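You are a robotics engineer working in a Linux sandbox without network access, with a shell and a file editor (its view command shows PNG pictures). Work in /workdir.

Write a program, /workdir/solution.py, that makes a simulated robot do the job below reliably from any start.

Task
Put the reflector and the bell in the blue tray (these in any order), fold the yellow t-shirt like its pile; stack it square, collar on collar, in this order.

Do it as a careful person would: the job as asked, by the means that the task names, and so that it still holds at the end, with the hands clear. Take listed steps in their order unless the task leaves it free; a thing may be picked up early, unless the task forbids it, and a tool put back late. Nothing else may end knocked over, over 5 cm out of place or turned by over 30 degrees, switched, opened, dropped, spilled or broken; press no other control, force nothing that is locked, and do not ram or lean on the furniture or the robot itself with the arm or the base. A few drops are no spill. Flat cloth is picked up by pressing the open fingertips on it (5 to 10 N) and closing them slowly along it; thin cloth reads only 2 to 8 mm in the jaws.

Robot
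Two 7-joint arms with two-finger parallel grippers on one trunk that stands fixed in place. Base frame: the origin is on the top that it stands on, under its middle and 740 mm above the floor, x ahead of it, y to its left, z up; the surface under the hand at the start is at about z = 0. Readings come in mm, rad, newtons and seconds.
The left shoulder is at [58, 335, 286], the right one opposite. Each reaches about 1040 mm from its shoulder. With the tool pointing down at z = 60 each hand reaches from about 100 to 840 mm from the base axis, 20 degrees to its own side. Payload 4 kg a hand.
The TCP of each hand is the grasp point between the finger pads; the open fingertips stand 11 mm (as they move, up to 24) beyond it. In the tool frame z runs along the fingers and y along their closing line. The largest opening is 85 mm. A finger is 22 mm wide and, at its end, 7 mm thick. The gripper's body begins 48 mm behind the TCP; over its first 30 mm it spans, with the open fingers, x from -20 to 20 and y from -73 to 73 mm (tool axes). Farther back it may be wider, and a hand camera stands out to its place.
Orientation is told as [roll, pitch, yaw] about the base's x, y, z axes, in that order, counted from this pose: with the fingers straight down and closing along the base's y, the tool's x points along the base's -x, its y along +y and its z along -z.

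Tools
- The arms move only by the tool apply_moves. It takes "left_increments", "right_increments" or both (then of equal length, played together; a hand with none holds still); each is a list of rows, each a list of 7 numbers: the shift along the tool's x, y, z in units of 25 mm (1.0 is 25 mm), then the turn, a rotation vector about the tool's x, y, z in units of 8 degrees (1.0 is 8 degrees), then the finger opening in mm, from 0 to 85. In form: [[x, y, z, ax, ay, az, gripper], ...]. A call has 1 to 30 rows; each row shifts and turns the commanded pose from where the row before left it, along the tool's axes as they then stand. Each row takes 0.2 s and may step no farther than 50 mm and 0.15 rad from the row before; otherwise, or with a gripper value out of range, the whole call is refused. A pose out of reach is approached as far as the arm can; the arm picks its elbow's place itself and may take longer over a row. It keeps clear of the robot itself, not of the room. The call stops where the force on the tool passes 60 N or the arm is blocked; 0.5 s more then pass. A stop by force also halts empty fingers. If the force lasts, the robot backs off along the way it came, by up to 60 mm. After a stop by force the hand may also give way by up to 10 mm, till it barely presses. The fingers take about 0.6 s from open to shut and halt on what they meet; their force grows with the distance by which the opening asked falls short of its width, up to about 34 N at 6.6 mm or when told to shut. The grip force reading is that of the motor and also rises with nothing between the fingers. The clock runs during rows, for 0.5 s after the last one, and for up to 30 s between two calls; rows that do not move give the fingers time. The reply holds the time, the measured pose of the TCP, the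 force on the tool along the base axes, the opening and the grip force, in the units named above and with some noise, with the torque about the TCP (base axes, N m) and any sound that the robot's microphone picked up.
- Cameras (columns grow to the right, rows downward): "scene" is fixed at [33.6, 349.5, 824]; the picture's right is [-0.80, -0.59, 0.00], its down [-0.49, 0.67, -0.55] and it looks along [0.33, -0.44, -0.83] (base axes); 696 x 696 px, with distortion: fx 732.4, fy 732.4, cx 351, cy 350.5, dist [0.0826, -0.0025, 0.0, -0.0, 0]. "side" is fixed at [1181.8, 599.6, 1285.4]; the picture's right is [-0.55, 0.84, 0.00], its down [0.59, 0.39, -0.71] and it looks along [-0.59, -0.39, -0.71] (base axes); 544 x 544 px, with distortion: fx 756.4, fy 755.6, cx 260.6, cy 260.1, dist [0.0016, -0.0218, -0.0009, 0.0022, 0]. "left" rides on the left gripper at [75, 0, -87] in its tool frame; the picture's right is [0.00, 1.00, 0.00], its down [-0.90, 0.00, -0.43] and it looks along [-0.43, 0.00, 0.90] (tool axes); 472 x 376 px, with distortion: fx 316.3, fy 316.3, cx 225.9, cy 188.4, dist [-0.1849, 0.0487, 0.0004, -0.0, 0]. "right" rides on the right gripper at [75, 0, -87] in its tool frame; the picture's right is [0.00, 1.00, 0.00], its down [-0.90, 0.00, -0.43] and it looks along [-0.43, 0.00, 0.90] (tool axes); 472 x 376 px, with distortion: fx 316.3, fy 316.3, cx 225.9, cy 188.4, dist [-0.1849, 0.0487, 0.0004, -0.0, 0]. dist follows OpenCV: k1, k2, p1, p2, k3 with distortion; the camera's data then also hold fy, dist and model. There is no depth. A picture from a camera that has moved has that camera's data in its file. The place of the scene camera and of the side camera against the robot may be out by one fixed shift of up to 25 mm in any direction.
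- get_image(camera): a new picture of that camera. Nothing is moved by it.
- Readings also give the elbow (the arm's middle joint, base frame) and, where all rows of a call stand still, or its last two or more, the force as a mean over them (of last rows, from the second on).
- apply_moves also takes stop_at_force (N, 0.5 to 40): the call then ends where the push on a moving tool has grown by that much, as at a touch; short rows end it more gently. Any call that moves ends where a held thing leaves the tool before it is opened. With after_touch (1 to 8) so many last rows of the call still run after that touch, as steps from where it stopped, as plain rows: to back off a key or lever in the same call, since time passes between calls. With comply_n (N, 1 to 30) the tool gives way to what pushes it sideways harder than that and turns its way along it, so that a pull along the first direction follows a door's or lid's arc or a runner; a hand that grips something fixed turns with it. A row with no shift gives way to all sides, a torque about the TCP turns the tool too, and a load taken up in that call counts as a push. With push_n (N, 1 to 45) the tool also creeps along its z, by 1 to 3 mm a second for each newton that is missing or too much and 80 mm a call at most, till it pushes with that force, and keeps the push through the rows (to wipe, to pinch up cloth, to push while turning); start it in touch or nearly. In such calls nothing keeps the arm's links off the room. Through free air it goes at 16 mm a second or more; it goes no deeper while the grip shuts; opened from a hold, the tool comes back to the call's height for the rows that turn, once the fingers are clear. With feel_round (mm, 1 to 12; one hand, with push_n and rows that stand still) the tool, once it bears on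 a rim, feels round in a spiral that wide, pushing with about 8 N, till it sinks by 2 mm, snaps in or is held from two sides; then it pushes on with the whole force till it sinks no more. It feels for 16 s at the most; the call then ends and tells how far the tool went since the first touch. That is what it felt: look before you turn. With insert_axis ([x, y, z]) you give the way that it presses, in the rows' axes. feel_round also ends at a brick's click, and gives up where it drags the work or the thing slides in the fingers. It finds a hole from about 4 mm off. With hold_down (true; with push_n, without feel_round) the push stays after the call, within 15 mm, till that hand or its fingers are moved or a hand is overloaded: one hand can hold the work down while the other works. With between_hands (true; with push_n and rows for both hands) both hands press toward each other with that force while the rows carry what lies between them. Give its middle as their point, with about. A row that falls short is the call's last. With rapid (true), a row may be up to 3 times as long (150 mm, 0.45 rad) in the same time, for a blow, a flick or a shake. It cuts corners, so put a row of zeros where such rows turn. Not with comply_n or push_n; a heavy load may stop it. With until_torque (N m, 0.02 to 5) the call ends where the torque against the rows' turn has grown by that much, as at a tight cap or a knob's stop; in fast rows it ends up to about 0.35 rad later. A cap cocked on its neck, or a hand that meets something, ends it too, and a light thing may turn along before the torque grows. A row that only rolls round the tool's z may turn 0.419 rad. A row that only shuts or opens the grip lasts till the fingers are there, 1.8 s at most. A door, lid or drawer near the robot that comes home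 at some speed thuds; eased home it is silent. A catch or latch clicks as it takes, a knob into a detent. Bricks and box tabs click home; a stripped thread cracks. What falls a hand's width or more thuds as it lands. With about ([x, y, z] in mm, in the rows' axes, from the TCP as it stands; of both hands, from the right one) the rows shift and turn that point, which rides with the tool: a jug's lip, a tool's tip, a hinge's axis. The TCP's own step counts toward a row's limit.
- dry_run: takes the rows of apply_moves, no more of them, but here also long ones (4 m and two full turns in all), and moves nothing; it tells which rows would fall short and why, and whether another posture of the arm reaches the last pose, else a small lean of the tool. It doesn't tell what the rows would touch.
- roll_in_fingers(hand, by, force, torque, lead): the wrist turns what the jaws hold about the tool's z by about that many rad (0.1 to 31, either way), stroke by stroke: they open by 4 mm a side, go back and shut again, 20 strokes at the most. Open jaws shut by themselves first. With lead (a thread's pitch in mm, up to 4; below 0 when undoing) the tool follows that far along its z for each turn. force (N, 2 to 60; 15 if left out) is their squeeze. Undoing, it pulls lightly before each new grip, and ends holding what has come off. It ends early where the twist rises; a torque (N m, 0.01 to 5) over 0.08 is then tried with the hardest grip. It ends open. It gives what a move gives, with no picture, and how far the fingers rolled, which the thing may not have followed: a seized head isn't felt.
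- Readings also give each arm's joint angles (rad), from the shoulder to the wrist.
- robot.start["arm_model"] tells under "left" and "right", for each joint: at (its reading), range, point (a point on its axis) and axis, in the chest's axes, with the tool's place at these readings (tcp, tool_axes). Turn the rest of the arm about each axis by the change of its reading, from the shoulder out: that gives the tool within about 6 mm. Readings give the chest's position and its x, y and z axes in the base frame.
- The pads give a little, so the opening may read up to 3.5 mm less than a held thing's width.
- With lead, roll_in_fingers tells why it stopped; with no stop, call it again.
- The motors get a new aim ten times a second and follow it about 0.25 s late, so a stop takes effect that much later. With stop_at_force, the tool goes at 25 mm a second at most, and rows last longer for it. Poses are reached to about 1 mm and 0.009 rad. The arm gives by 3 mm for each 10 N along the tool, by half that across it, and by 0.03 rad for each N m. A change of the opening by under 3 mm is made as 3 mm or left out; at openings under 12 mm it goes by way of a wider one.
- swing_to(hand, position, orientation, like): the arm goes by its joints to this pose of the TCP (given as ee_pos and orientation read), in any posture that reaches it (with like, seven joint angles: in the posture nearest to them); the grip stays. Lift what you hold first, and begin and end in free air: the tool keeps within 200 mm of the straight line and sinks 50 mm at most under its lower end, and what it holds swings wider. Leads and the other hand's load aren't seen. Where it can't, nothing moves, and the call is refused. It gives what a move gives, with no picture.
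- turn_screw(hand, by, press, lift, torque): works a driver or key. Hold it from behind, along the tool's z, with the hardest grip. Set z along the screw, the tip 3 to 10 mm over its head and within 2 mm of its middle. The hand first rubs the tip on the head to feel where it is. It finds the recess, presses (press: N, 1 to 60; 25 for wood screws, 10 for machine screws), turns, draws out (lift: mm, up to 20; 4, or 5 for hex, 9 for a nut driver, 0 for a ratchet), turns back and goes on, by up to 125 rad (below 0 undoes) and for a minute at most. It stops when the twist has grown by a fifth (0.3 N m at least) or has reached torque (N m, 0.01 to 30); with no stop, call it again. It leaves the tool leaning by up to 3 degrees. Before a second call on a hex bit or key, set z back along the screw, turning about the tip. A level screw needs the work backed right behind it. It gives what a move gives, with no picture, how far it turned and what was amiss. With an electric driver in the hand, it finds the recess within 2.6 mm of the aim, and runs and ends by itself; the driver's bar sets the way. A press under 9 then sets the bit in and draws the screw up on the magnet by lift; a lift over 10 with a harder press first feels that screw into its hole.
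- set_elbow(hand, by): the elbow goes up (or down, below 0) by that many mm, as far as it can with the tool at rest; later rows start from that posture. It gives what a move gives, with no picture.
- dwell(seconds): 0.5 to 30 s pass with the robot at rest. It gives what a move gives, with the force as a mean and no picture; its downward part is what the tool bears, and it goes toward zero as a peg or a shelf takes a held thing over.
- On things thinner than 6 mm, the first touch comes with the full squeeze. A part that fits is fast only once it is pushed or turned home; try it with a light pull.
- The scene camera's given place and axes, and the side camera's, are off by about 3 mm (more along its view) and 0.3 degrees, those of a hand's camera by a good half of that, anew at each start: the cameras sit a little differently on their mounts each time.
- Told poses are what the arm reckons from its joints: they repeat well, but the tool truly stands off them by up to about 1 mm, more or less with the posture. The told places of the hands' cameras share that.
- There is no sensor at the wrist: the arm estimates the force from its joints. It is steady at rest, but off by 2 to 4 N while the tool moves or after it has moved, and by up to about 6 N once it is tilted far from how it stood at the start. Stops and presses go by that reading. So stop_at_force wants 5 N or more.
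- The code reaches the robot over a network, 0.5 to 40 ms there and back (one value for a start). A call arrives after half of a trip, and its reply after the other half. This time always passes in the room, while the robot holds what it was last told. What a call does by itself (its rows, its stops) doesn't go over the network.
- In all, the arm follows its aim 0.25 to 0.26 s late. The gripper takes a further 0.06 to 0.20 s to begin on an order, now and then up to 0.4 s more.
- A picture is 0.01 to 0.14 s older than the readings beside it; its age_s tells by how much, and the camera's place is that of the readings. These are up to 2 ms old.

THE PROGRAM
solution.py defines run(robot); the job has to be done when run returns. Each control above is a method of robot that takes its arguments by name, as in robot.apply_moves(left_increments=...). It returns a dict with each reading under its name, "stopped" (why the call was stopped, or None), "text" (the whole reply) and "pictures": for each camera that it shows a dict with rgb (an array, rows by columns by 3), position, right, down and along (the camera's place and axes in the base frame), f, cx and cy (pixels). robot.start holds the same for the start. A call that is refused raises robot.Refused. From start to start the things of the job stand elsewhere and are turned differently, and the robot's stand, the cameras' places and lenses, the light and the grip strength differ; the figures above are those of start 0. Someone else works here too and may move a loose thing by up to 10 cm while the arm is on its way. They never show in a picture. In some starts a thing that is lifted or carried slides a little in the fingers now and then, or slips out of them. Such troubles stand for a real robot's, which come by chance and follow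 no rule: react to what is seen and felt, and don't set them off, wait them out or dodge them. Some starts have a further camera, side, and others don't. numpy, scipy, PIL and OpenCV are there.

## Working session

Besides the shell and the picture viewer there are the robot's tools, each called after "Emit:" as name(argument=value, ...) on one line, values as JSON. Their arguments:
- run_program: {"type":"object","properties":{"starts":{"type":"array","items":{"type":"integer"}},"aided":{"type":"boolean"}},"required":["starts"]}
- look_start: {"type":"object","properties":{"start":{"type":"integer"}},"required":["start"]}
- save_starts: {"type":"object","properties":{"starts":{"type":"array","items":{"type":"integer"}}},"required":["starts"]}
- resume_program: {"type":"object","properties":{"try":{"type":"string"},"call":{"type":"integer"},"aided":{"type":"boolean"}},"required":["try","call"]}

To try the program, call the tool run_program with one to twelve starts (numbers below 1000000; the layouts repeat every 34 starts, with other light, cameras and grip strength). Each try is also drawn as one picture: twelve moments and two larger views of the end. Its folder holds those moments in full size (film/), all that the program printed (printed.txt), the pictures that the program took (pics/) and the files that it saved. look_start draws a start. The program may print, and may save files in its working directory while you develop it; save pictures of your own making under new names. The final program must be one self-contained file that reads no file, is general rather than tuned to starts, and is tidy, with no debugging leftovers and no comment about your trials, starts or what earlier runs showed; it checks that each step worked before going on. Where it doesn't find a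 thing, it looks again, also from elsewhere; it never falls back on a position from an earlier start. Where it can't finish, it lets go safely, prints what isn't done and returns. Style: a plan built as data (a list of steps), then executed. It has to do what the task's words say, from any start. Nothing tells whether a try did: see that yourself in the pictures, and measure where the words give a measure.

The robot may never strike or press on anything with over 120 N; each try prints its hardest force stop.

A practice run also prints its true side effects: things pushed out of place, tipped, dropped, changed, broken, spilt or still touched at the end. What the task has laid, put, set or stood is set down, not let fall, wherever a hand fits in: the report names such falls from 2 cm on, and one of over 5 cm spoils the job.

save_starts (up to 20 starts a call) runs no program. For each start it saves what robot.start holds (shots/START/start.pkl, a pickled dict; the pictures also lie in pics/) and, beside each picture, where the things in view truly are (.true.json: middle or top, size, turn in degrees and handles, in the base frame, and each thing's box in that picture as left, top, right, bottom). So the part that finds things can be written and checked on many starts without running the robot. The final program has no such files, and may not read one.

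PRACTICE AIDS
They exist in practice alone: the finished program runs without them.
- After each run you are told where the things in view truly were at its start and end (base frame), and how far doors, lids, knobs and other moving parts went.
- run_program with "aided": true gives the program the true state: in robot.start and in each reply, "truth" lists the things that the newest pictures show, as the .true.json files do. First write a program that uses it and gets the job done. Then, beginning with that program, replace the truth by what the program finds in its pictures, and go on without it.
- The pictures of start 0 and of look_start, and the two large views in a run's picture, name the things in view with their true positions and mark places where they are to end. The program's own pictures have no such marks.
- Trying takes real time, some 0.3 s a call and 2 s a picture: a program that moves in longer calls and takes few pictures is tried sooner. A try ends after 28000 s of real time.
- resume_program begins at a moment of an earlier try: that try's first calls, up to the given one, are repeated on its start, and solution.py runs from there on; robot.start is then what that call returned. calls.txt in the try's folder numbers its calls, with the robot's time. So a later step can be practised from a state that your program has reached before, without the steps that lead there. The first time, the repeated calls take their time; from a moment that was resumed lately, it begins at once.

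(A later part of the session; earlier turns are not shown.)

```bash
cd /workdir; cat src/g_cloth.py src/h_fold.py
```

```text
# ---------------------------------------------------------------- seeing the shirt

# A spread shirt, measured from the middle of its hem as (toward the collar, aside).
SHIRT_LENGTH, BODY_HALF, ARMPIT, CUFF = 432.0, 158.0, 250.0, (332.0, 228.0)
SHIRT_AREA = 145000.0
# The collar's seam is an arc round the neck, with these half axes (down the chest, aside).
COLLAR_SEAM, NECK_TO_PRINT = (60.0, 55.0), 146.0


@dataclass
class Corner:
    place: np.ndarray
    inward: np.ndarray
    angle: float        # between the edges right at the corner
    wide_angle: float   # between the edges a hand's width away

    def inside(self, depth):
        return self.place + depth * self.inward


def count_near(corners, places):
    return sum(any(np.linalg.norm(corner.place - place) < 60 for place in places) for corner in corners)


def grown(box, margin):
    return Box(box.middle, box.angle, box.length + 2 * margin, box.width + 2 * margin, box.height)


def cover(box, view, sheet, z):
    """The cells of the plane at height z in which a picture shows a box."""
    corners = box.corners() - view.position[:2]
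    levels = [view.position[:2] + corners * (view.position[2] - z) / (view.position[2] - h) for h in (0, box.height)]
    cells = (np.concatenate(levels) - sheet.low) / sheet.cell
    return cv2.fillConvexPoly(np.zeros(sheet.shape, np.uint8), cv2.convexHull(cells[:, ::-1].astype(np.int32)), 1) > 0


class Cloth:
    """The largest yellow cloth in the pictures, as it lies at height z; the pile is left out."""

    def __init__(self, views, middle, z, pile=None):
        self.sheet = sheet = Sheet.around(middle, 420, 2.0)
        self.colours = colours = Colours(*Mosaic(views).top(sheet, z))
        yellow = smoothed(colours.yellow, 1.0)
        for view in views if pile else []:
            yellow &= ~cover(grown(pile, 5), view, sheet, z)
        parts = blobs(ndimage.binary_opening(yellow, iterations=2), sheet, 12000)
        if not parts:
            raise Setback("the shirt is not in sight")
        self.mask = parts[0]
        self.area = self.mask.sum() * sheet.cell ** 2
        self.box = enclosing_box(sheet.xy[self.mask], 110.0)
        self.distances = signed_distance(self.mask, sheet)
        line = max(cv2.findContours(self.mask.astype(np.uint8), cv2.RETR_EXTERNAL, cv2.CHAIN_APPROX_NONE)[0], key=len)
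        self.edge = evenly(sheet.place(np.concatenate([line, line[:1]])[:, 0, ::-1]), 3.0)
        self.hidden = 3.0 * (sheet.read(cv2.erode(colours.seen.astype(np.uint8), np.ones((5, 5))), self.edge) < 1).sum()
        self.printed = print_mask(colours, self.mask, sheet)

    def distance(self, xy):
        return self.sheet.read(self.distances, xy, 100.0)

    def corners(self):
        """The places where the outline turns outward sharply."""
        edge = ndimage.gaussian_filter1d(self.edge, 0.8, axis=0, mode="wrap")
        back, ahead, far_back, far_ahead = (unit(np.roll(edge, steps, 0) - edge) for steps in (11, -11, 35, -35))
        inward = unit(back + ahead)
        angle, wide = (np.arccos(np.clip((a * b).sum(1), -1, 1)) for a, b in ((back, ahead), (far_back, far_ahead)))
        angle = np.where(self.distance(edge + 8 * inward) < 0, angle, np.pi)
        sharpest = (angle < np.radians(135)) & (angle == ndimage.minimum_filter1d(angle, 13, mode="wrap"))
        return [Corner(self.edge[k], inward[k], angle[k], wide[k]) for k in np.flatnonzero(sharpest)]

    def far_corners(self, held):
        """Pairs of corners, the sharpest and farthest apart first; those just held come late."""
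        return sorted(itertools.combinations(self.corners(), 2), key=lambda pair: (
            40 * (pair[0].angle + pair[1].angle) - np.linalg.norm(pair[0].place - pair[1].place)
            + 170 * count_near(pair, held)))

    def hem(self, held):
        """Two square corners with a straight edge as long as the hem between them, or None."""
        fits = []
        for pair in itertools.combinations(self.corners(), 2):
            width = np.linalg.norm(pair[0].place - pair[1].place)
            bulge = np.abs(self.distance(np.linspace(pair[0].place, pair[1].place, 20))).max()
            skew = sum(abs(angle - np.pi / 2) for corner in pair for angle in (corner.angle, corner.wide_angle))
            misfit = bulge + 15 * skew + over(2 * BODY_HALF - width) / 6 + over(width - 2 * BODY_HALF - 10)
            fits.append((misfit + 5 * count_near(pair, held) ** 2, pair))
        misfit, pair = min(fits, key=lambda fit: fit[0], default=(np.inf, None))
        return pair if misfit < 60 and self.area > 0.35 * SHIRT_AREA else None

    def spread_frame(self, guess, table):
        """Where a flat shirt lies near a guess (the hem's middle, the collar's way), or None."""
        body = evenly(np.array([(ARMPIT - 50, -BODY_HALF), (0, -BODY_HALF), (0, BODY_HALF), (ARMPIT - 50, BODY_HALF)]), 10)
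        place, misfit = fit_outline(self.sheet, self.mask, body, [*guess.middle, guess.angle])
        frame = Box(place[:2], place[2], 0, 0)
        shoulders = frame.point(np.array([340, 340, 375]), np.array([-95, 95, 0]))
        covered = (self.distance(shoulders) < 0) | (table.distance(shoulders) > 0)
        near = np.linalg.norm(frame.middle - guess.middle) < 70 and abs(frame.angle - guess.angle) < 0.25
        whole = covered.all() and self.area > 0.8 * SHIRT_AREA
        return frame if near and whole and np.percentile(np.abs(misfit), 85) < 14 else None

    def corners_at(self, places):
        corners = self.corners()
        return [min(corners, key=lambda corner: np.linalg.norm(corner.place - place)) for place in places]

    def shows_print(self):
        return self.printed.sum() * self.sheet.cell ** 2 > 500

    def ends(self, frame, half_width):
        """Between which distances along a frame's axis the cloth lies."""
        along, aside = frame.local(self.edge).T
        along = along[np.abs(aside) < half_width]
        if len(along) < 10:
            raise Rumpled("the shirt does not lie where it was laid")
        return np.median(along[along < (along.min() + along.max()) / 2]), along.max()

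    def sides(self, frame, low, high):
        """For each side of a frame's axis (1 is its left), how far out the cloth ends between two distances along it."""
        along, aside = frame.local(self.sheet.xy[self.mask]).T
        bands = [aside[np.abs(along - middle) < 3] for middle in np.linspace(low, high, 5)]
        if not all(len(band) for band in bands):
            raise Rumpled("the shirt does not lie where it was laid")
        return {side: np.median([(side * band).max() for band in bands]) for side in (1, -1)}


def find_front(view, pile):
    """Where the neck and the middle of the print lie on the pile, from its middle; None if the print is hidden."""
    sheet = Sheet.around(pile.middle, 220, 1.5)
    colours = Colours(*view.top(sheet, pile.height + 20))
    cloth = ndimage.binary_fill_holes(colours.yellow) & (pile.distance(sheet.xy) < 40)
    printed = print_mask(colours, cloth, sheet)
    if printed.sum() * sheet.cell ** 2 < 300:
        return None
    chest = pile.local(sheet.xy[printed]).mean(0)
    dark = cv2.GaussianBlur(colours.light, (0, 0), 2.5) - colours.light
    dark = cv2.GaussianBlur(np.clip(dark, -0.04, 0.04) * ndimage.binary_erosion(cloth, iterations=4), (0, 0), 1.0)
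    seam = heading(np.radians(np.arange(115, 246, 3))) * COLLAR_SEAM
    necks = chest + np.array(list(itertools.product(NECK_TO_PRINT + np.arange(-18, 19, 1.5), np.arange(-45, 46, 1.5))))
    match = sheet.read(dark, pile.point(*np.moveaxis(necks[:, None] + seam, -1, 0))).mean(1)
    return necks[match.argmax()], chest
# ---------------------------------------------------------------- planning the shirt's moves

# The folded shirt is a little narrower at the hem, so that the lower half stays hidden under the chest.
PACKET_LENGTH, HEM_HALF, SHOULDER_HALF = 229.0, 82.0, 88.0
EDGE_INSET, CORNER_INSET, HEM_STRETCH, HEM_DROP = 3.0, 8.0, 10.0, 420.0
CUFF_SPAN, CUFF_DROP, SHOULDER_DROP = 415.0, 345.0, 400.0
FOLD_OVERHANG = 27.0    # how far the packet's fold lies behind the place where the fingers let go
FLAP_SHIFT = 8.0        # both sides are put down this far to the left of their mirror images
PINCH_HEIGHT, PINCH_OPENING = 1.0, 36.0
STRIP_INSET, STRIP_OPENING, STRIP_TAKEN = 6.0, 40.0, 33.0
PACKET_INSET, PACKET_OPENING, PACKET_GRIP = 20.0, 56.0, 42.0


def lay_way(end, axis, length, laid):
    """The way that lays hanging cloth out along an axis, moving against it and dragging the cloth a little."""
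    taut = min(laid - 60, 0.75 * length)
    steps = [(laid + 35, length + 10), (laid - 0.4 * taut, length - 0.4 * taut), (laid - taut, length - taut + 5),
             (6, 16), (0, 10)]
    return np.array([at_height(end + along * axis, z) for along, z in steps])


def hang_tracks(pinches, span, last_span, way, axis):
    """Both hands lift their pinches (left, right), draw them apart, and follow the way side by side."""
    middle, line = np.mean(pinches, 0), pinches[0] - pinches[1]
    turn = wrap(bearing(across(axis)) - bearing(line))
    lifted = 0.3 * middle + 0.7 * way[1, :2]
    rise = ((middle, PINCH_HEIGHT), (middle, 90), (lifted, 220), (lifted, 225), ((lifted + way[0, :2]) / 2, way[0, 2] + 25))
    middles = np.concatenate([[at_height(xy, z) for xy, z in rise], way])
    turns = turn * np.array([0, 0, 0.4, 0.4, 0.7] + [1] * len(way))
    first = np.linalg.norm(line)
    spans = np.array([first, first, min(first + 20, span), *[span] * 4, *[last_span] * 3])
    offsets = np.column_stack([heading(bearing(line) + turns) * spans[:, None] / 2, 0 * spans])
    return {hand: Track(middles + SIDE[hand] * offsets, bearing(across(line)), 20, 8, turns) for hand in HANDS}


def arc_track(start, end, height, insist, drawback=0.0):
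    """A pinch that is carried over in an arc, as when turning a page."""
    angles = np.linspace(0, np.pi, 5)
    xy = start + np.outer(1 - np.cos(angles), end - start) / 2
    z = np.linspace(PINCH_HEIGHT, height, 5) + 0.375 * np.linalg.norm(end - start) * np.sin(angles)
    return Track(np.column_stack([xy, z]), bearing(end - start), insist, 25, drawback=drawback)


def either_way(tracks):
    """The ways to share one or two tracks out to the hands."""
    return [dict(zip(hands, tracks)) for hands in (HANDS, HANDS[::-1])]


def easiest(options, limits):
    """The paths for the best of several sets of tracks, and their cost."""
    rated = [(*orient(tracks, limits), max(track.drawback for track in tracks.values())) for tracks in options]
    return min(rated, key=lambda result: result[1] + result[2])[:2]


def side_track(frame, side, along, aside, line, drawback=0.0):
    """The arc that mirrors a place on one side of the shirt in a line along it."""
    end = side * (2 * line - aside) + FLAP_SHIFT
    return arc_track(frame.point(along, side * aside), frame.point(along, end), 12, 10, drawback=drawback)


def hem_tracks(frame, side, start, edge):
    """Arcs for the side's edge: best from the hem's corner, else from farther up."""
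    return [side_track(frame, side, start + 15 + farther, edge - EDGE_INSET, HEM_HALF + 8, farther / 10)
            for farther in (0, 25, 50)]


def sleeve_track(frame, side, along, aside):
    """A sleeve that does not lie stretched out has slack, and so is drawn farther over."""
    return side_track(frame, side, along, aside, SHOULDER_HALF + 12 - np.clip(CUFF[1] - aside, 0, 45) / 4)


def half_tracks(frame, length, half_width):
    """The arcs that bring the hem of the narrow strip up toward the shoulders; the pinches take up some cloth."""
    end = 2 * (length - PACKET_LENGTH - STRIP_TAKEN) - STRIP_INSET
    return [arc_track(frame.point(STRIP_INSET, aside), frame.point(end, aside), 22, 20)
            for aside in (half_width - 20, 20 - half_width)]


def transfer_tracks(packet, goal, flip, short):
    """Lift the packet by its fold, hang it over the goal's collar end, or short of it, and lay it front up.

    The boxes point to the collar, and their height is that of the surface under the packet.
    """
    length = packet.length - PACKET_INSET
    lifts = [(PACKET_INSET, 4), (55, 110), (150, length + 50)]
    touch = packet.length / 2 - short
    end = min(touch - length + 5, PACKET_INSET + 5 - packet.length / 2)
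    lay = [(-60, length + 35), (touch - 40, length + 30), (touch, length + 8), (touch - 12, length - 25),
           (end + 0.62 * length, 0.68 * length), (end + 0.25 * length, 0.33 * length), (end, 14)]
    turns = wrap(goal.angle + flip * np.pi - packet.angle) * np.repeat([0, 1], [len(lifts), len(lay)])
    leans = np.outer(np.arange(len(turns)) >= len(turns) - 2, 0.5 * heading(goal.angle))
    tracks = {}
    for hand in HANDS:
        aside = PACKET_GRIP * SIDE[hand] * np.sign(np.cos(packet.angle))
        points = [at_height(packet.point(along - packet.length / 2, aside), packet.height + z) for along, z in lifts]
        points += [at_height(goal.point(along, -aside if flip else aside), goal.height + z) for along, z in lay]
        tracks[hand] = Track(np.array(points), packet.angle, 60, 15, turns, leans, rolls=2.0, drawback=short / 2)
    return tracks


def room(scene, xy):
    """The distance from places on the table to the nearest thing or part of the robot."""
    feet = np.array([(0, 0), SHOULDER["left"][:2], SHOULDER["right"][:2]])
    return np.min([box.distance(xy) for box in scene.arms.limits.boxes]
                  + [np.linalg.norm(xy - foot, axis=-1) - 55 for foot in feet], 0)


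def awkward(xy, hands=HANDS):
    """A rough measure of how far the hands have to lean to get to places on the table."""
    reach = [np.linalg.norm(xy - SHOULDER[hand][:2], axis=-1) for hand in hands]
    return np.min([(over(280 - r) / 85) ** 2 + (over(r - 660) / 85) ** 2 for r in reach], 0)


def frames_to_try(scene, rough_cost, count):
    """The frames (middle, angle) that a rough cost finds best, no two of them alike."""
    grid = np.array(list(itertools.product(np.arange(90, 700, 12), np.arange(-700, 701, 14),
                                           np.radians(np.arange(-45, 46, 5)))))
    grid = grid[(scene.table.distance(grid) < -20) & (room(scene, grid[:, :2]) > 15)]

    def at(points):
        return grid[:, None, :2] + turned(np.array(points, float)[None], grid[:, 2:])

    cost, found = rough_cost(at) + (grid[:, 2] / 0.4) ** 2, []
    left = cost.copy()
    for _ in range(count):
        best = left.argmin()
        found.append((cost[best], Box(grid[best, :2], grid[best, 2], 0, 0)))
        left[np.linalg.norm((grid - grid[best]) * [1.5, 1, 200], axis=1) < 45] = np.inf
    return found


def choose_frame(scene):
    """Where to spread the shirt for folding: the middle of its hem and the direction of its collar."""
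    body = [(SHIRT_LENGTH, 0), *itertools.product(np.linspace(0, 370, 9), np.linspace(-BODY_HALF, BODY_HALF, 7))]
    hem, cuffs = mirrored([(0, BODY_HALF)]), mirrored([CUFF])

    def rough_cost(at):
        cost = (over(22 - room(scene, at(body))) / 8).max(1) ** 2
        cost += (over(45 - room(scene, at(hem))) / 15).sum(1) + (over(30 - room(scene, at(cuffs))) / 18).sum(1)
        cost += ((over(scene.table.distance(at(hem)) + 30) / 6) ** 2).sum(1)
        cost += ((over(scene.table.distance(at(cuffs)) + 25) / 14) ** 2).sum(1)
        cost += (over(scene.table.distance(at(body))).max(1) / 45) ** 2
        cost += sum(awkward(at([(0, SIDE[hand] * BODY_HALF), (SHIRT_LENGTH, SIDE[hand] * BODY_HALF)]), [hand]).sum(1)
                    for hand in HANDS)
        return cost

    def full_cost(frame):
        axis = heading(frame.angle)
        way = lay_way(frame.point(15), axis, HEM_DROP, HEM_DROP)[[0, 2, 4]]
        lay = {hand: Track(way + at_height(SIDE[hand] * BODY_HALF * across(axis), 0), frame.angle, 20, 8)
               for hand in HANDS}
        moves = [[lay], either_way(half_tracks(frame, SHIRT_LENGTH, HEM_HALF))]
        moves += [either_way([hem_tracks(frame, side, 0, BODY_HALF)[1], sleeve_track(frame, side, *np.subtract(CUFF, 12))])
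                  for side in (1, -1)]
        return sum(easiest(options, scene.arms.limits)[1] for options in moves) / 3

    return min(frames_to_try(scene, rough_cost, 5), key=lambda found: found[0] + full_cost(found[1]))[1]


def opening_tracks(scene, pinches, span, drop):
    """Lift two corners, draw them apart, and lay the shirt out in a free lane, its lower edge away from the robot."""
    frame = scene.place
    far = next(along for along in range(390, 0, -10) if along < 240
               or scene.table.distance(frame.point(along, np.array([BODY_HALF, -BODY_HALF]))).max() < -55)
    near = max(far - drop, 50)
    lane = np.arange(near - 10, near + 190, 20)
    left, right = (next(aside for aside in range(140, 300, 8) if aside > 270
                        or room(scene, frame.point(lane, side * aside)).min() < 35) for side in (1, -1))
    last = min(span, left + right)
    offset = np.clip(0, last / 2 - right, left - last / 2)
    way = lay_way(frame.point(near, offset), heading(frame.angle), drop, far - near)
    return hang_tracks(pinches, span, last, way, heading(frame.angle))


def spreading_tracks(scene, pinches):
    """Hang the shirt by its hem, held taut so that it does not roll over, and lay it out in its place."""
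    axis, span = heading(scene.place.angle), 2 * (BODY_HALF - CORNER_INSET)
    way = lay_way(scene.place.point(15), axis, HEM_DROP, HEM_DROP)
    tracks = hang_tracks(pinches, span + HEM_STRETCH, span + HEM_STRETCH, way, axis)
    for hand, track in tracks.items():
        track.points[-1, :2] -= SIDE[hand] * (HEM_STRETCH - 4) / 2 * across(axis)
    return tracks


def crosswise_tracks(scene, pinches, side):
    """Hang the shirt by its hem and set it down with the hem turned by a right angle."""
    axis, span = side * across(heading(scene.place.angle)), 2 * (BODY_HALF - CORNER_INSET)
    way = lay_way(scene.place.point(185) - 70 * axis, axis, HEM_DROP, 130)
    return hang_tracks(pinches, span, span, way, axis)
```

```bash
cd /workdir; cat src/i_steps.py src/j_plan.py dev/hooks.py dev/x4.py dev/build.sh
```

```text
# ---------------------------------------------------------------- handling the shirt

def backed_off(pose, distance):
    return pose - np.concatenate([distance * tool_axes(pose)[:, 2], np.zeros(3)])


def holding(arms, hands):
    return [hand for hand in hands if 0.8 < arms.width(hand) < 22]


def work_fingers(arms, hands, openings):
    """Append rows that set the openings in turn; the hands sway by a hair, so that no row waits for the fingers."""
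    poses = {hand: arms.pose[hand] for hand in hands}
    for opening, sway in itertools.product(openings, (1.2, 0.0)):
        arms.add({hand: pose + [*(sway * heading(pose[3])), 0, 0, 0, 0] for hand, pose in poses.items()},
                 dict.fromkeys(hands, float(opening)))


def pinch(arms, poses, opening):
    """Press the open fingertips on the cloth and close them slowly along it; returns the hands that hold it."""
    arms.pose = arms.measured()
    arms.add({hand: raised(pose, 14) for hand, pose in poses.items()})
    arms.add(poses, rows=2)
    work_fingers(arms, poses, [*np.arange(opening, 12, -7), 0])
    arms.play()
    for _ in range(3):
        stuck = [hand for hand in poses if arms.width(hand) > 14]
        if stuck:
            arms.add({hand: raised(arms.pose[hand], 2) for hand in stuck}, rows=3)
            arms.play()
    return holding(arms, poses)


def release(arms, hands):
    work_fingers(arms, hands, [34, 34])
    arms.add({hand: backed_off(arms.pose[hand], 40) for hand in hands}, step=20)
    arms.add({hand: in_free_air(arms.pose[hand], arms.pose[hand][2] + 50) for hand in hands})
    arms.play()


def follow_holding(arms, paths, step):
    """Follow paths that begin where the hands are; if the cloth slips out of one, go to their nearer end."""
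    held = holding(arms, paths)
    arms.follow(paths, step)
    if arms.play(exact=False) and holding(arms, paths) == held:
        return True
    off = sum(np.linalg.norm(path[:, :3] - arms.pose[hand][:3], axis=1) for hand, path in paths.items())
    reached = off.argmin()
    if holding(arms, paths):
        arms.follow({hand: path[reached::-1] if 2 * reached < len(off) - 1 else path[reached:]
                     for hand, path in paths.items()}, step)
        arms.play()
    return False


def draw_apart(arms, paths, step):
    """Lift the cloth and widen the hands' distance until it is taut; returns the rest of the paths, no wider."""
    spans = np.linalg.norm(paths["left"][:, :2] - paths["right"][:, :2], axis=1)
    if spans[3] - spans[2] < 15:
        return paths
    if not follow_holding(arms, {hand: path[:3] for hand, path in paths.items()}, step):
        return None
    arms.add({hand: path[3] for hand, path in paths.items()})
    taut = not arms.play(exact=False, stop_at_force=7)
    span = np.linalg.norm(arms.pose["left"][:2] - arms.pose["right"][:2]) - 12 if taut else np.inf
    narrower = np.zeros_like(paths["left"])
    narrower[:, :2] = over(spans - span)[:, None] / 2 * unit(paths["left"][:, :2] - paths["right"][:, :2])
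    return {hand: (path - SIDE[hand] * narrower)[3:] for hand, path in paths.items()}


def carry_cloth(scene, options, opening=PINCH_OPENING, step=ROW_SHIFT, hang=False, enough=2):
    """Pinch the cloth, carry it along the easiest of the tracks and let go; tells whether it came along."""
    arms = scene.arms
    paths, cost = easiest(options, arms.limits)
    if cost > TOO_TIGHT:
        raise Setback("the shirt is out of reach")
    for path in paths.values():
        path[0] = resting_on(path[0])
    goals = {hand: in_free_air(raised(path[0], 20), path[0, 2] + 70) for hand, path in paths.items()}
    resting = {OTHER[hand]: arms.aside(OTHER[hand], paths[hand]) for hand in paths if len(paths) == 1}
    arms.travel({**resting, **goals}, dict.fromkeys(paths, opening))
    scene.cloth = None
    carried = len(pinch(arms, {hand: path[0] for hand, path in paths.items()}, opening)) >= min(enough, len(paths))
    if carried:
        rest = draw_apart(arms, paths, step) if hang else paths
        carried = rest is not None and follow_holding(arms, rest, step)
    scene.held = [arms.pose[hand][:2] for hand in paths]
    release(arms, paths)
    return carried


def see_shirt(scene, z=5.0):
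    """Look at the shirt where it is expected, and from elsewhere until all of its outline has been seen."""
    views, attempts = [], iter(range(5))
    while scene.cloth is None:
        if next(attempts, None) is None:
            raise Setback("the shirt is not in sight")
        if scene.shirt is None:
            overview(scene)
            scene.shirt = spot_shirt(scene)
            continue
        outline = grown(scene.shirt, 25).corners()
        points = evenly(np.concatenate([outline, outline[:1]]), 90)
        points = scene.shirt.middle + 0.9 * (points - scene.shirt.middle)
        try:
            views.append(look_at(scene.arms, np.column_stack([points, 0 * points[:, 0]]), nearest=400, avoid=views))
            cloth = Cloth(views, scene.shirt.middle, z, scene.things["pile"])
        except Setback:
            scene.shirt = None
            continue
        scene.shirt = cloth.box
        if cloth.hidden < 10 or len(views) > 2:
            scene.cloth = cloth
    return scene.cloth


def expect(scene, frame, low, high, half_width):
    scene.shirt = Box(frame.point((low + high) / 2), frame.angle, high - low, 2 * half_width, 110.0)


def within_reach(scene, cloth, wished, depth=2.0):
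    """The place on the cloth nearest to a wished one where the fingers find table and room."""
    places = cloth.sheet.xy[cloth.distances < -depth]
    places = places[(scene.table.distance(places) < -12) & (room(scene, places) > 20)]
    if not len(places):
        raise Setback("the shirt cannot be reached")
    nearest = places[np.linalg.norm(places - wished, axis=1).argmin()]
    return wished if np.linalg.norm(nearest - wished) < cloth.sheet.cell else nearest


def hem_pinches(scene, cloth, corners):
    """Where to take the hem by two corners, in their order."""
    line = unit(corners[0].place - corners[1].place)
    inward = across(line) * np.sign(across(line) @ (corners[0].inward + corners[1].inward))
    return [within_reach(scene, cloth, corner.place + EDGE_INSET * inward - sign * CORNER_INSET * line)
            for corner, sign in zip(corners, (1, -1))]


def left_first(scene, corners):
    return sorted(corners, key=lambda corner: -scene.place.local(corner.place)[1])


def turn_over(scene, cloth):
    """Swap the hands on the hem, by way of setting it down crosswise, and spread the shirt on its other face."""
    pinches = hem_pinches(scene, cloth, cloth.corners_at(scene.frame.point(0, np.array([BODY_HALF, -BODY_HALF]))))
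    if carry_cloth(scene, [crosswise_tracks(scene, pinches, side) for side in (1, -1)], hang=True):
        expect(scene, scene.place, 20, 350, 170)
        cloth = see_shirt(scene)
        swapped = cloth.corners_at(scene.held[::-1])
        if count_near(swapped, scene.held) == 2:
            carry_cloth(scene, [spreading_tracks(scene, hem_pinches(scene, cloth, swapped))], hang=True)


def transfer(scene, packet, goal, flip, enough=2):
    """Carry the packet to a place, and note whether it lies on the pile then; tells whether all went as planned."""
    options = [transfer_tracks(packet, goal, flip, short) for short in (-25, 0, 25)]
    carried = carry_cloth(scene, options, PACKET_OPENING, step=35, enough=enough)
    pile, (left, right) = scene.things["pile"], scene.held
    scene.stacked = None
    if pile.distance((left + right) / 2) < 20:
        axis = across(unit(left - right)) * -np.sign(np.cos(pile.angle))
        middle = (left + right) / 2 + (packet.length / 2 - FOLD_OVERHANG) * axis
        scene.shirt, scene.stacked = None, Box(middle, bearing(axis), packet.length, packet.width, pile.height)
    return carried


def take_off_pile(scene):
    """Bring the packet back to the table, and let it fall open by lifting its shoulders."""
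    place = scene.place
    if not transfer(scene, scene.stacked, Box(place.point(220), place.angle + np.pi, 0, 0), flip=False, enough=1):
        scene.shirt = scene.stacked = None
        return
    expect(scene, place, 90, 350, 110)
    cloth = see_shirt(scene, 14.0)
    along = place.local(cloth.edge)[:, 0].min() + 28
    pinches = [within_reach(scene, cloth, place.point(along, 68 * SIDE[hand]), 6) for hand in HANDS]
    span = np.linalg.norm(pinches[0] - pinches[1]) + 8
    carry_cloth(scene, [opening_tracks(scene, pinches, span, SHOULDER_DROP)], hang=True)
    expect(scene, place, 0, SHIRT_LENGTH, BODY_HALF)


def spread_shirt(scene):
    """Lay the shirt out flat, front down: first by two far corners, to free the hem, then by the hem."""
    scene.place = scene.place or choose_frame(scene)
    if scene.stacked:
        take_off_pile(scene)
    for _ in range(9):
        cloth = see_shirt(scene)
        scene.frame = cloth.spread_frame(scene.place, scene.table)
        if scene.frame and not cloth.shows_print():
            return
        hem = cloth.hem(scene.held)
        if scene.frame:
            turn_over(scene, cloth)
        elif hem:
            carry_cloth(scene, [spreading_tracks(scene, hem_pinches(scene, cloth, left_first(scene, hem)))], hang=True)
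        else:
            corners = sorted(cloth.far_corners(scene.held)[0], key=lambda corner: -corner.place[1])
            pinches = [within_reach(scene, cloth, corner.inside(14)) for corner in corners]
            carry_cloth(scene, [opening_tracks(scene, pinches, CUFF_SPAN, CUFF_DROP)], hang=True)
        expect(scene, scene.place, 0, SHIRT_LENGTH, CUFF[1])
    raise Setback("the shirt does not lie flat")


def sleeve_pinch(scene, side):
    """The place (along, aside) nearest to the tip of a sleeve that sticks out, or None."""
    places = scene.cloth.sheet.xy[scene.cloth.distances < -9]
    local = scene.frame.local(places) * [1, side]
    free = ((scene.table.distance(places) < -16) & (room(scene, places) > 38)
            & (local[:, 0] > 250) & (local[:, 1] > SHOULDER_HALF + 22))
    return local[free][(local[free] @ [0.7, 1.0]).argmax()] if free.any() else None


def fold_side(scene, side):
    """Fold one side of the shirt, with its sleeve, over onto the back; again, if a part stays out."""
    frame = scene.frame
    for _ in range(4):
        cloth = see_shirt(scene, 7.0)
        edge, sleeve = cloth.sides(frame, 20, 60)[side], sleeve_pinch(scene, side)
        sleeves = [] if sleeve is None else [sleeve_track(frame, side, *sleeve)]
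        if edge > HEM_HALF + 35:
            hems = hem_tracks(frame, side, cloth.ends(frame, 70)[0], edge)
            carry_cloth(scene, [shared for hem in hems for shared in either_way(sleeves + [hem])], step=35)
        elif sleeves:
            carry_cloth(scene, either_way(sleeves), step=35)
        else:
            return
    raise Rumpled("the shirt's side does not stay folded")


def collar_end(scene, frame):
    """How far along the frame the collar ends; where it hangs over the table's edge, a part is out of sight."""
    end = scene.cloth.ends(frame, 75)[1]
    return max(end, SHIRT_LENGTH - 10) if scene.table.distance(frame.point(end)) > 5 else end


def fold_half(scene):
    """Bring the hem up toward the shoulders."""
    frame, cloth = scene.frame, see_shirt(scene, 7.0)
    low, high = cloth.sides(frame, 25, 90), cloth.sides(frame, 290, 350)
    if not (135 < low[1] + low[-1] < 200 and 155 < high[1] + high[-1] < 208):
        raise Rumpled("the folded sides do not leave the width of the pile")
    hem, chest = (frame.point(along, (sides[1] - sides[-1]) / 2)
                  for along, sides in ((cloth.ends(frame, 50)[0], low), (320, high)))
    scene.frame = frame = Box(hem, bearing(chest - hem), 0, 0)
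    length = collar_end(scene, frame)
    tracks = half_tracks(frame, length, (low[1] + low[-1]) / 2)
    for track in tracks:
        track.points[0, :2] = within_reach(scene, cloth, track.points[0, :2])
    if not carry_cloth(scene, either_way(tracks), STRIP_OPENING):
        raise Setback("the hem did not come along")
    expect(scene, frame, length - PACKET_LENGTH - 20, length + 20, SHOULDER_HALF + 20)


def stack(scene):
    """Turn the packet over onto the pile, collar on collar."""
    frame, cloth = scene.frame, see_shirt(scene, 14.0)
    fold, end = cloth.ends(frame, 50)[0], collar_end(scene, frame)
    aside = frame.local(cloth.sheet.xy[cloth.mask])[:, 1]
    if abs(end - fold - PILE_SIZE[0]) > 30 or np.ptp(aside) > PILE_SIZE[1] + 35:
        raise Rumpled("the packet does not have the size of the pile")
    packet = Box(frame.point((fold + end) / 2, aside.mean()), frame.angle, end - fold, 2 * SHOULDER_HALF)
    if not transfer(scene, packet, scene.locate("pile"), flip=True) and not scene.stacked:
        raise Setback("the packet did not come along")


def inspect_stack(scene):
    """How far the shirt's neck and chest are off their places, and how far any part juts out over the pile."""
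    pile = scene.things["pile"]
    views = [look_at(scene.arms, disc(pile.point(0, aside), 200), nearest=420) for aside in (60, -60)]
    fronts = [front for front in (find_front(view, pile) for view in views) if front]
    if not fronts:
        raise Rumpled("the shirt on the pile does not show its front")
    neck, chest = np.mean(fronts, 0) - [(pile.length / 2, 0), (pile.length / 2 - NECK_TO_PRINT, 0)]
    outline = Cloth(views, pile.middle, pile.height).edge
    return neck, chest, pile.distance(outline).max()


def square_up(scene):
    """Check that the shirt lies square on the pile; if it is only out of place, lift it and lay it anew."""
    for tries_left in (2, 1, 0):
        neck, chest, jut = inspect_stack(scene)
        if abs(neck[1]) < 17 and np.abs(chest).max() < 17 and jut < 16:
            return
        if not tries_left:
            raise Rumpled("the shirt does not lie square on the pile")
        laid, pile = scene.stacked, scene.things["pile"]
        skew = (neck[1] - chest[1]) / NECK_TO_PRINT
        goal = Box(laid.middle - turned(chest * [0.7, 0.7], np.array(pile.angle)), laid.angle - 0.6 * skew, 0, 0, pile.height)
        if not transfer(scene, laid, goal, flip=False) and not scene.stacked:
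            raise Rumpled("the shirt has come off the pile")


def keep_in_tray(scene):
    """Make sure that the small things have stayed in the tray."""
    for name in SMALL_THINGS:
        put_in_tray(scene, name)


def clear_hands(scene):
    scene.arms.go_home()
# ---------------------------------------------------------------- the plan

@dataclass
class Step:
    aim: str
    action: callable
    arguments: tuple = ()
    needs_shape: bool = False   # whether the step builds on the shape that the shirt was given before


SPREAD = Step("spread the shirt out, front down", spread_shirt)
PLAN = [
    Step("look over the table", survey),
    *(Step(f"put the {name} in the tray", put_in_tray, (name,)) for name in SMALL_THINGS),
    SPREAD,
    Step("fold the shirt's left side in", fold_side, (1,), needs_shape=True),
    Step("fold the shirt's right side in", fold_side, (-1,), needs_shape=True),
    Step("fold the shirt in half", fold_half, needs_shape=True),
    Step("stack the shirt on its pile", stack, needs_shape=True),
    Step("have the shirt lie square on its pile", square_up, needs_shape=True),
    Step("check the things in the tray", keep_in_tray),
    Step("take the hands clear", clear_hands),
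]
TRIES_PER_STEP, FRESH_STARTS = 4, 4


def carry_out(scene, step):
    """Try a step until it has worked; returns what kept it from working, or None."""
    problem = None
    for _ in range(TRIES_PER_STEP):
        try:
            return step.action(scene, *step.arguments)
        except Setback as setback:
            problem = setback
        with contextlib.suppress(Setback):
            let_go(scene.arms)
        if isinstance(problem, Rumpled) and step.needs_shape:
            break
    return problem


def run(robot):
    scene, index, fresh_starts = Scene(robot), 0, 0
    while index < len(PLAN):
        step = PLAN[index]
        problem = carry_out(scene, step)
        if not problem:
            index += 1
        elif step.needs_shape and fresh_starts < FRESH_STARTS:
            index, fresh_starts = PLAN.index(SPREAD), fresh_starts + 1
        else:
            print(f"Stopped, as {problem}. Not done:", "; ".join(step.aim for step in PLAN[index:-1]))
            with contextlib.suppress(Setback):
                clear_hands(scene)
            return
    print("The job is done.")
# ---- experiment
import os, time, pickle
START=int(os.getcwd().split('start')[-1]); VAR=START//34
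LOG=open('log.txt','w')
def log(*a): print(*a,file=LOG,flush=True)
_call=Arms.call
def call(self,control,**k):
    t0=time.time(); _call(self,control,**k); r=self.reading
    dev=[np.round(np.linalg.norm(posture(h,pose_from_reading(h,r))[2][14]-r[h+'_elbow'])) for h in HANDS]
    log(self.robot.n,control,'t %.1f real %.0f'%(r['time'],time.time()-t0),r['stopped'],[(h[0],r[h+'_ee_pos'],r[h+'_ft_force'],r[h+'_gripper_width']) for h in HANDS],'elb',*dev)
    if 'reach' in r['text'] or 'block' in str(r['stopped']): log('   TEXT',repr([l for l in r['text'].split('\n') if 'reach' in l or 'short' in l]),[r[h+'_joint angles'] for h in HANDS])
Arms.call=call
TRUTH={}
class Rob:
    def __init__(s,r): s.r=r; s.start=r.start; s.Refused=r.Refused; s.n=0; s.note(r.start)
    def note(s,x):
        for t in x.get('truth',[]):
            if not (t['name'].startswith('folded') and t['centre'][2]<20): TRUTH[t['name']]=t
    def __getattr__(s,n):
        def f(**k):
            x=getattr(s.r,n)(**k); s.note(x); s.n+=1; return x
        return f
_snap=snap; VIEWS=[]
def snap(arms,hand,*a,**k):
    v=_snap(arms,hand,*a,**k); VIEWS.append(v)
    pickle.dump(dict(v.__dict__,hand=hand,truth=dict(TRUTH)),open('v%03d.pkl'%len(VIEWS),'wb')); log('VIEW',len(VIEWS),hand); return v
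_see=see_shirt
def see_shirt(scene,*a,**k):
    c=_see(scene,*a,**k); log('SEE',len(VIEWS),scene.arms.robot.n,round(c.area),c.hidden,scene.frame or scene.place,TRUTH.get('yellow t-shirt',{})); return c
_easiest=easiest
_carry=carry_cloth
def carry_cloth(scene,options,*a,**k):
    p,c=_easiest(options,scene.arms.limits)
    log('CARRY',scene.arms.robot.n,round(c,1),{h:np.round(np.r_[q[0,:3],np.degrees(q[0,3:]),q[-1,:3],np.degrees(q[-1,3:])]).tolist() for h,q in p.items()})
    D=lambda v: v.__dict__ if isinstance(v,Box) else v
    pickle.dump(dict(table=D(scene.table),shirt=D(scene.shirt),frame=D(scene.frame),place=D(scene.place),fixed=[b.__dict__ for b in scene.fixed],things={n:b.__dict__ for n,b in scene.things.items()}),open('state%03d.pkl'%scene.arms.robot.n,'wb'))
    r=_carry(scene,options,*a,**k); log('CARRIED',r)
    if not r: print('LOST',end=' ')
    return r
_pinch=pinch
def pinch(arms,poses,*a,**k):
    r=_pinch(arms,poses,*a,**k); print([arms.width(h) for h in poses],end=' '); return r
PACKET_GRIP=(42.,56.)[VAR%2]
_see2=see_shirt
def see_shirt(scene,*a,**k): return scene.cloth or _see2(scene,*a,**k)
_fh=follow_holding
def shirt(): T=TRUTH.get('yellow t-shirt',{}); return {k:T.get(k) for k in ('neck','own_corners','top_z')}
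def follow_holding(arms,paths,step):
    n=len(next(iter(paths.values())))
    if step!=35 or n!=10 or 'truth' not in arms.robot.start: return _fh(arms,paths,step)
    a=0
    for b in (2,4,6,9):
        if not _fh(arms,{h:p[a:b+1] for h,p in paths.items()},step): log('LOSTAT',b); return False
        a=b
        if b==4: arms.add(rows=3); arms.play()
        if b in (2,4):
            for c in ('scene','side'):
                if c in arms.robot.start['pictures']: arms.robot.get_image(camera=c)
        arms.robot.get_image(camera='left'); log('HANG',arms.robot.n,b,{**shirt(),**{h:np.round(arms.measured()[h],2).tolist() for h in HANDS}})
    return True
_ins=inspect_stack; NI=[0]
def inspect_stack(scene):
    r=_ins(scene); NI[0]+=1; log('INSPECT',len(VIEWS),np.round(r[0]),np.round(r[1]),round(r[2]),shirt()); print('| neck',np.round(r[0]),'chest',np.round(r[1]),'jut',round(r[2]),end=' ')
    return r
_co=carry_out
def carry_out(scene,step):
    f=step.action
    def g(*a):
        try: return f(*a)
        except Setback as e: print('SETBACK',f.__name__,e); log('SETBACK',type(e).__name__,e); raise
    log('STEP',step.aim); return _co(scene,Step(step.aim,g,step.arguments,step.needs_shape))
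_run=run
def run(robot):
    _run(Rob(robot)); log('END',len(VIEWS),TRUTH)
FRESH_STARTS=1
#!/bin/bash
# usage: build.sh extra.py [src files glob]
cd /workdir; out=solution.py; : > $out
for f in ${SRC:-src/*.py} "$@"; do cat $f >> $out; printf '\n\n' >> $out; done
python3 - <<'P'
s=open('/workdir/solution.py').read().rstrip()+'\n'; open('/workdir/solution.py','w').write(s); compile(s,'solution.py','exec'); print(len(s.splitlines()),'lines')
P
```

```bash
cd /workdir/dev; export OMP_NUM_THREADS=1; time timeout 550 python3 replay.py 017 204 2>&1 | tail -15; cd /workdir; dev/build.sh dev/hooks.py dev/x4.py
```

```text
see 32248.0 9
[3.0, 3.0] 
see 100296.0 10
[3.0, 3.0] 
see 144844.0 12
[3.0, 3.0] 
see 109412.0 14
[3.0, 3.0] 
see 75324.0 17
[3.0, 3.0] 
see 40396.0 18
[3.0, 3.0] | neck [16. -8.] chest [18. -8.] jut 26 [3.0, 3.0] | neck [16. -8.] chest [18. -8.] jut 26 [3.0, 3.0] | neck [16. -8.] chest [18. -8.] jut 26 the shirt does not lie square on the pile
[3.0, 3.0] 
see 40396.0 29
[3.0, 3.0] time 224.8000000000001 29.574126758
1761 lines
real	0m29.727s
user	0m29.189s
sys	0m0.493s
```

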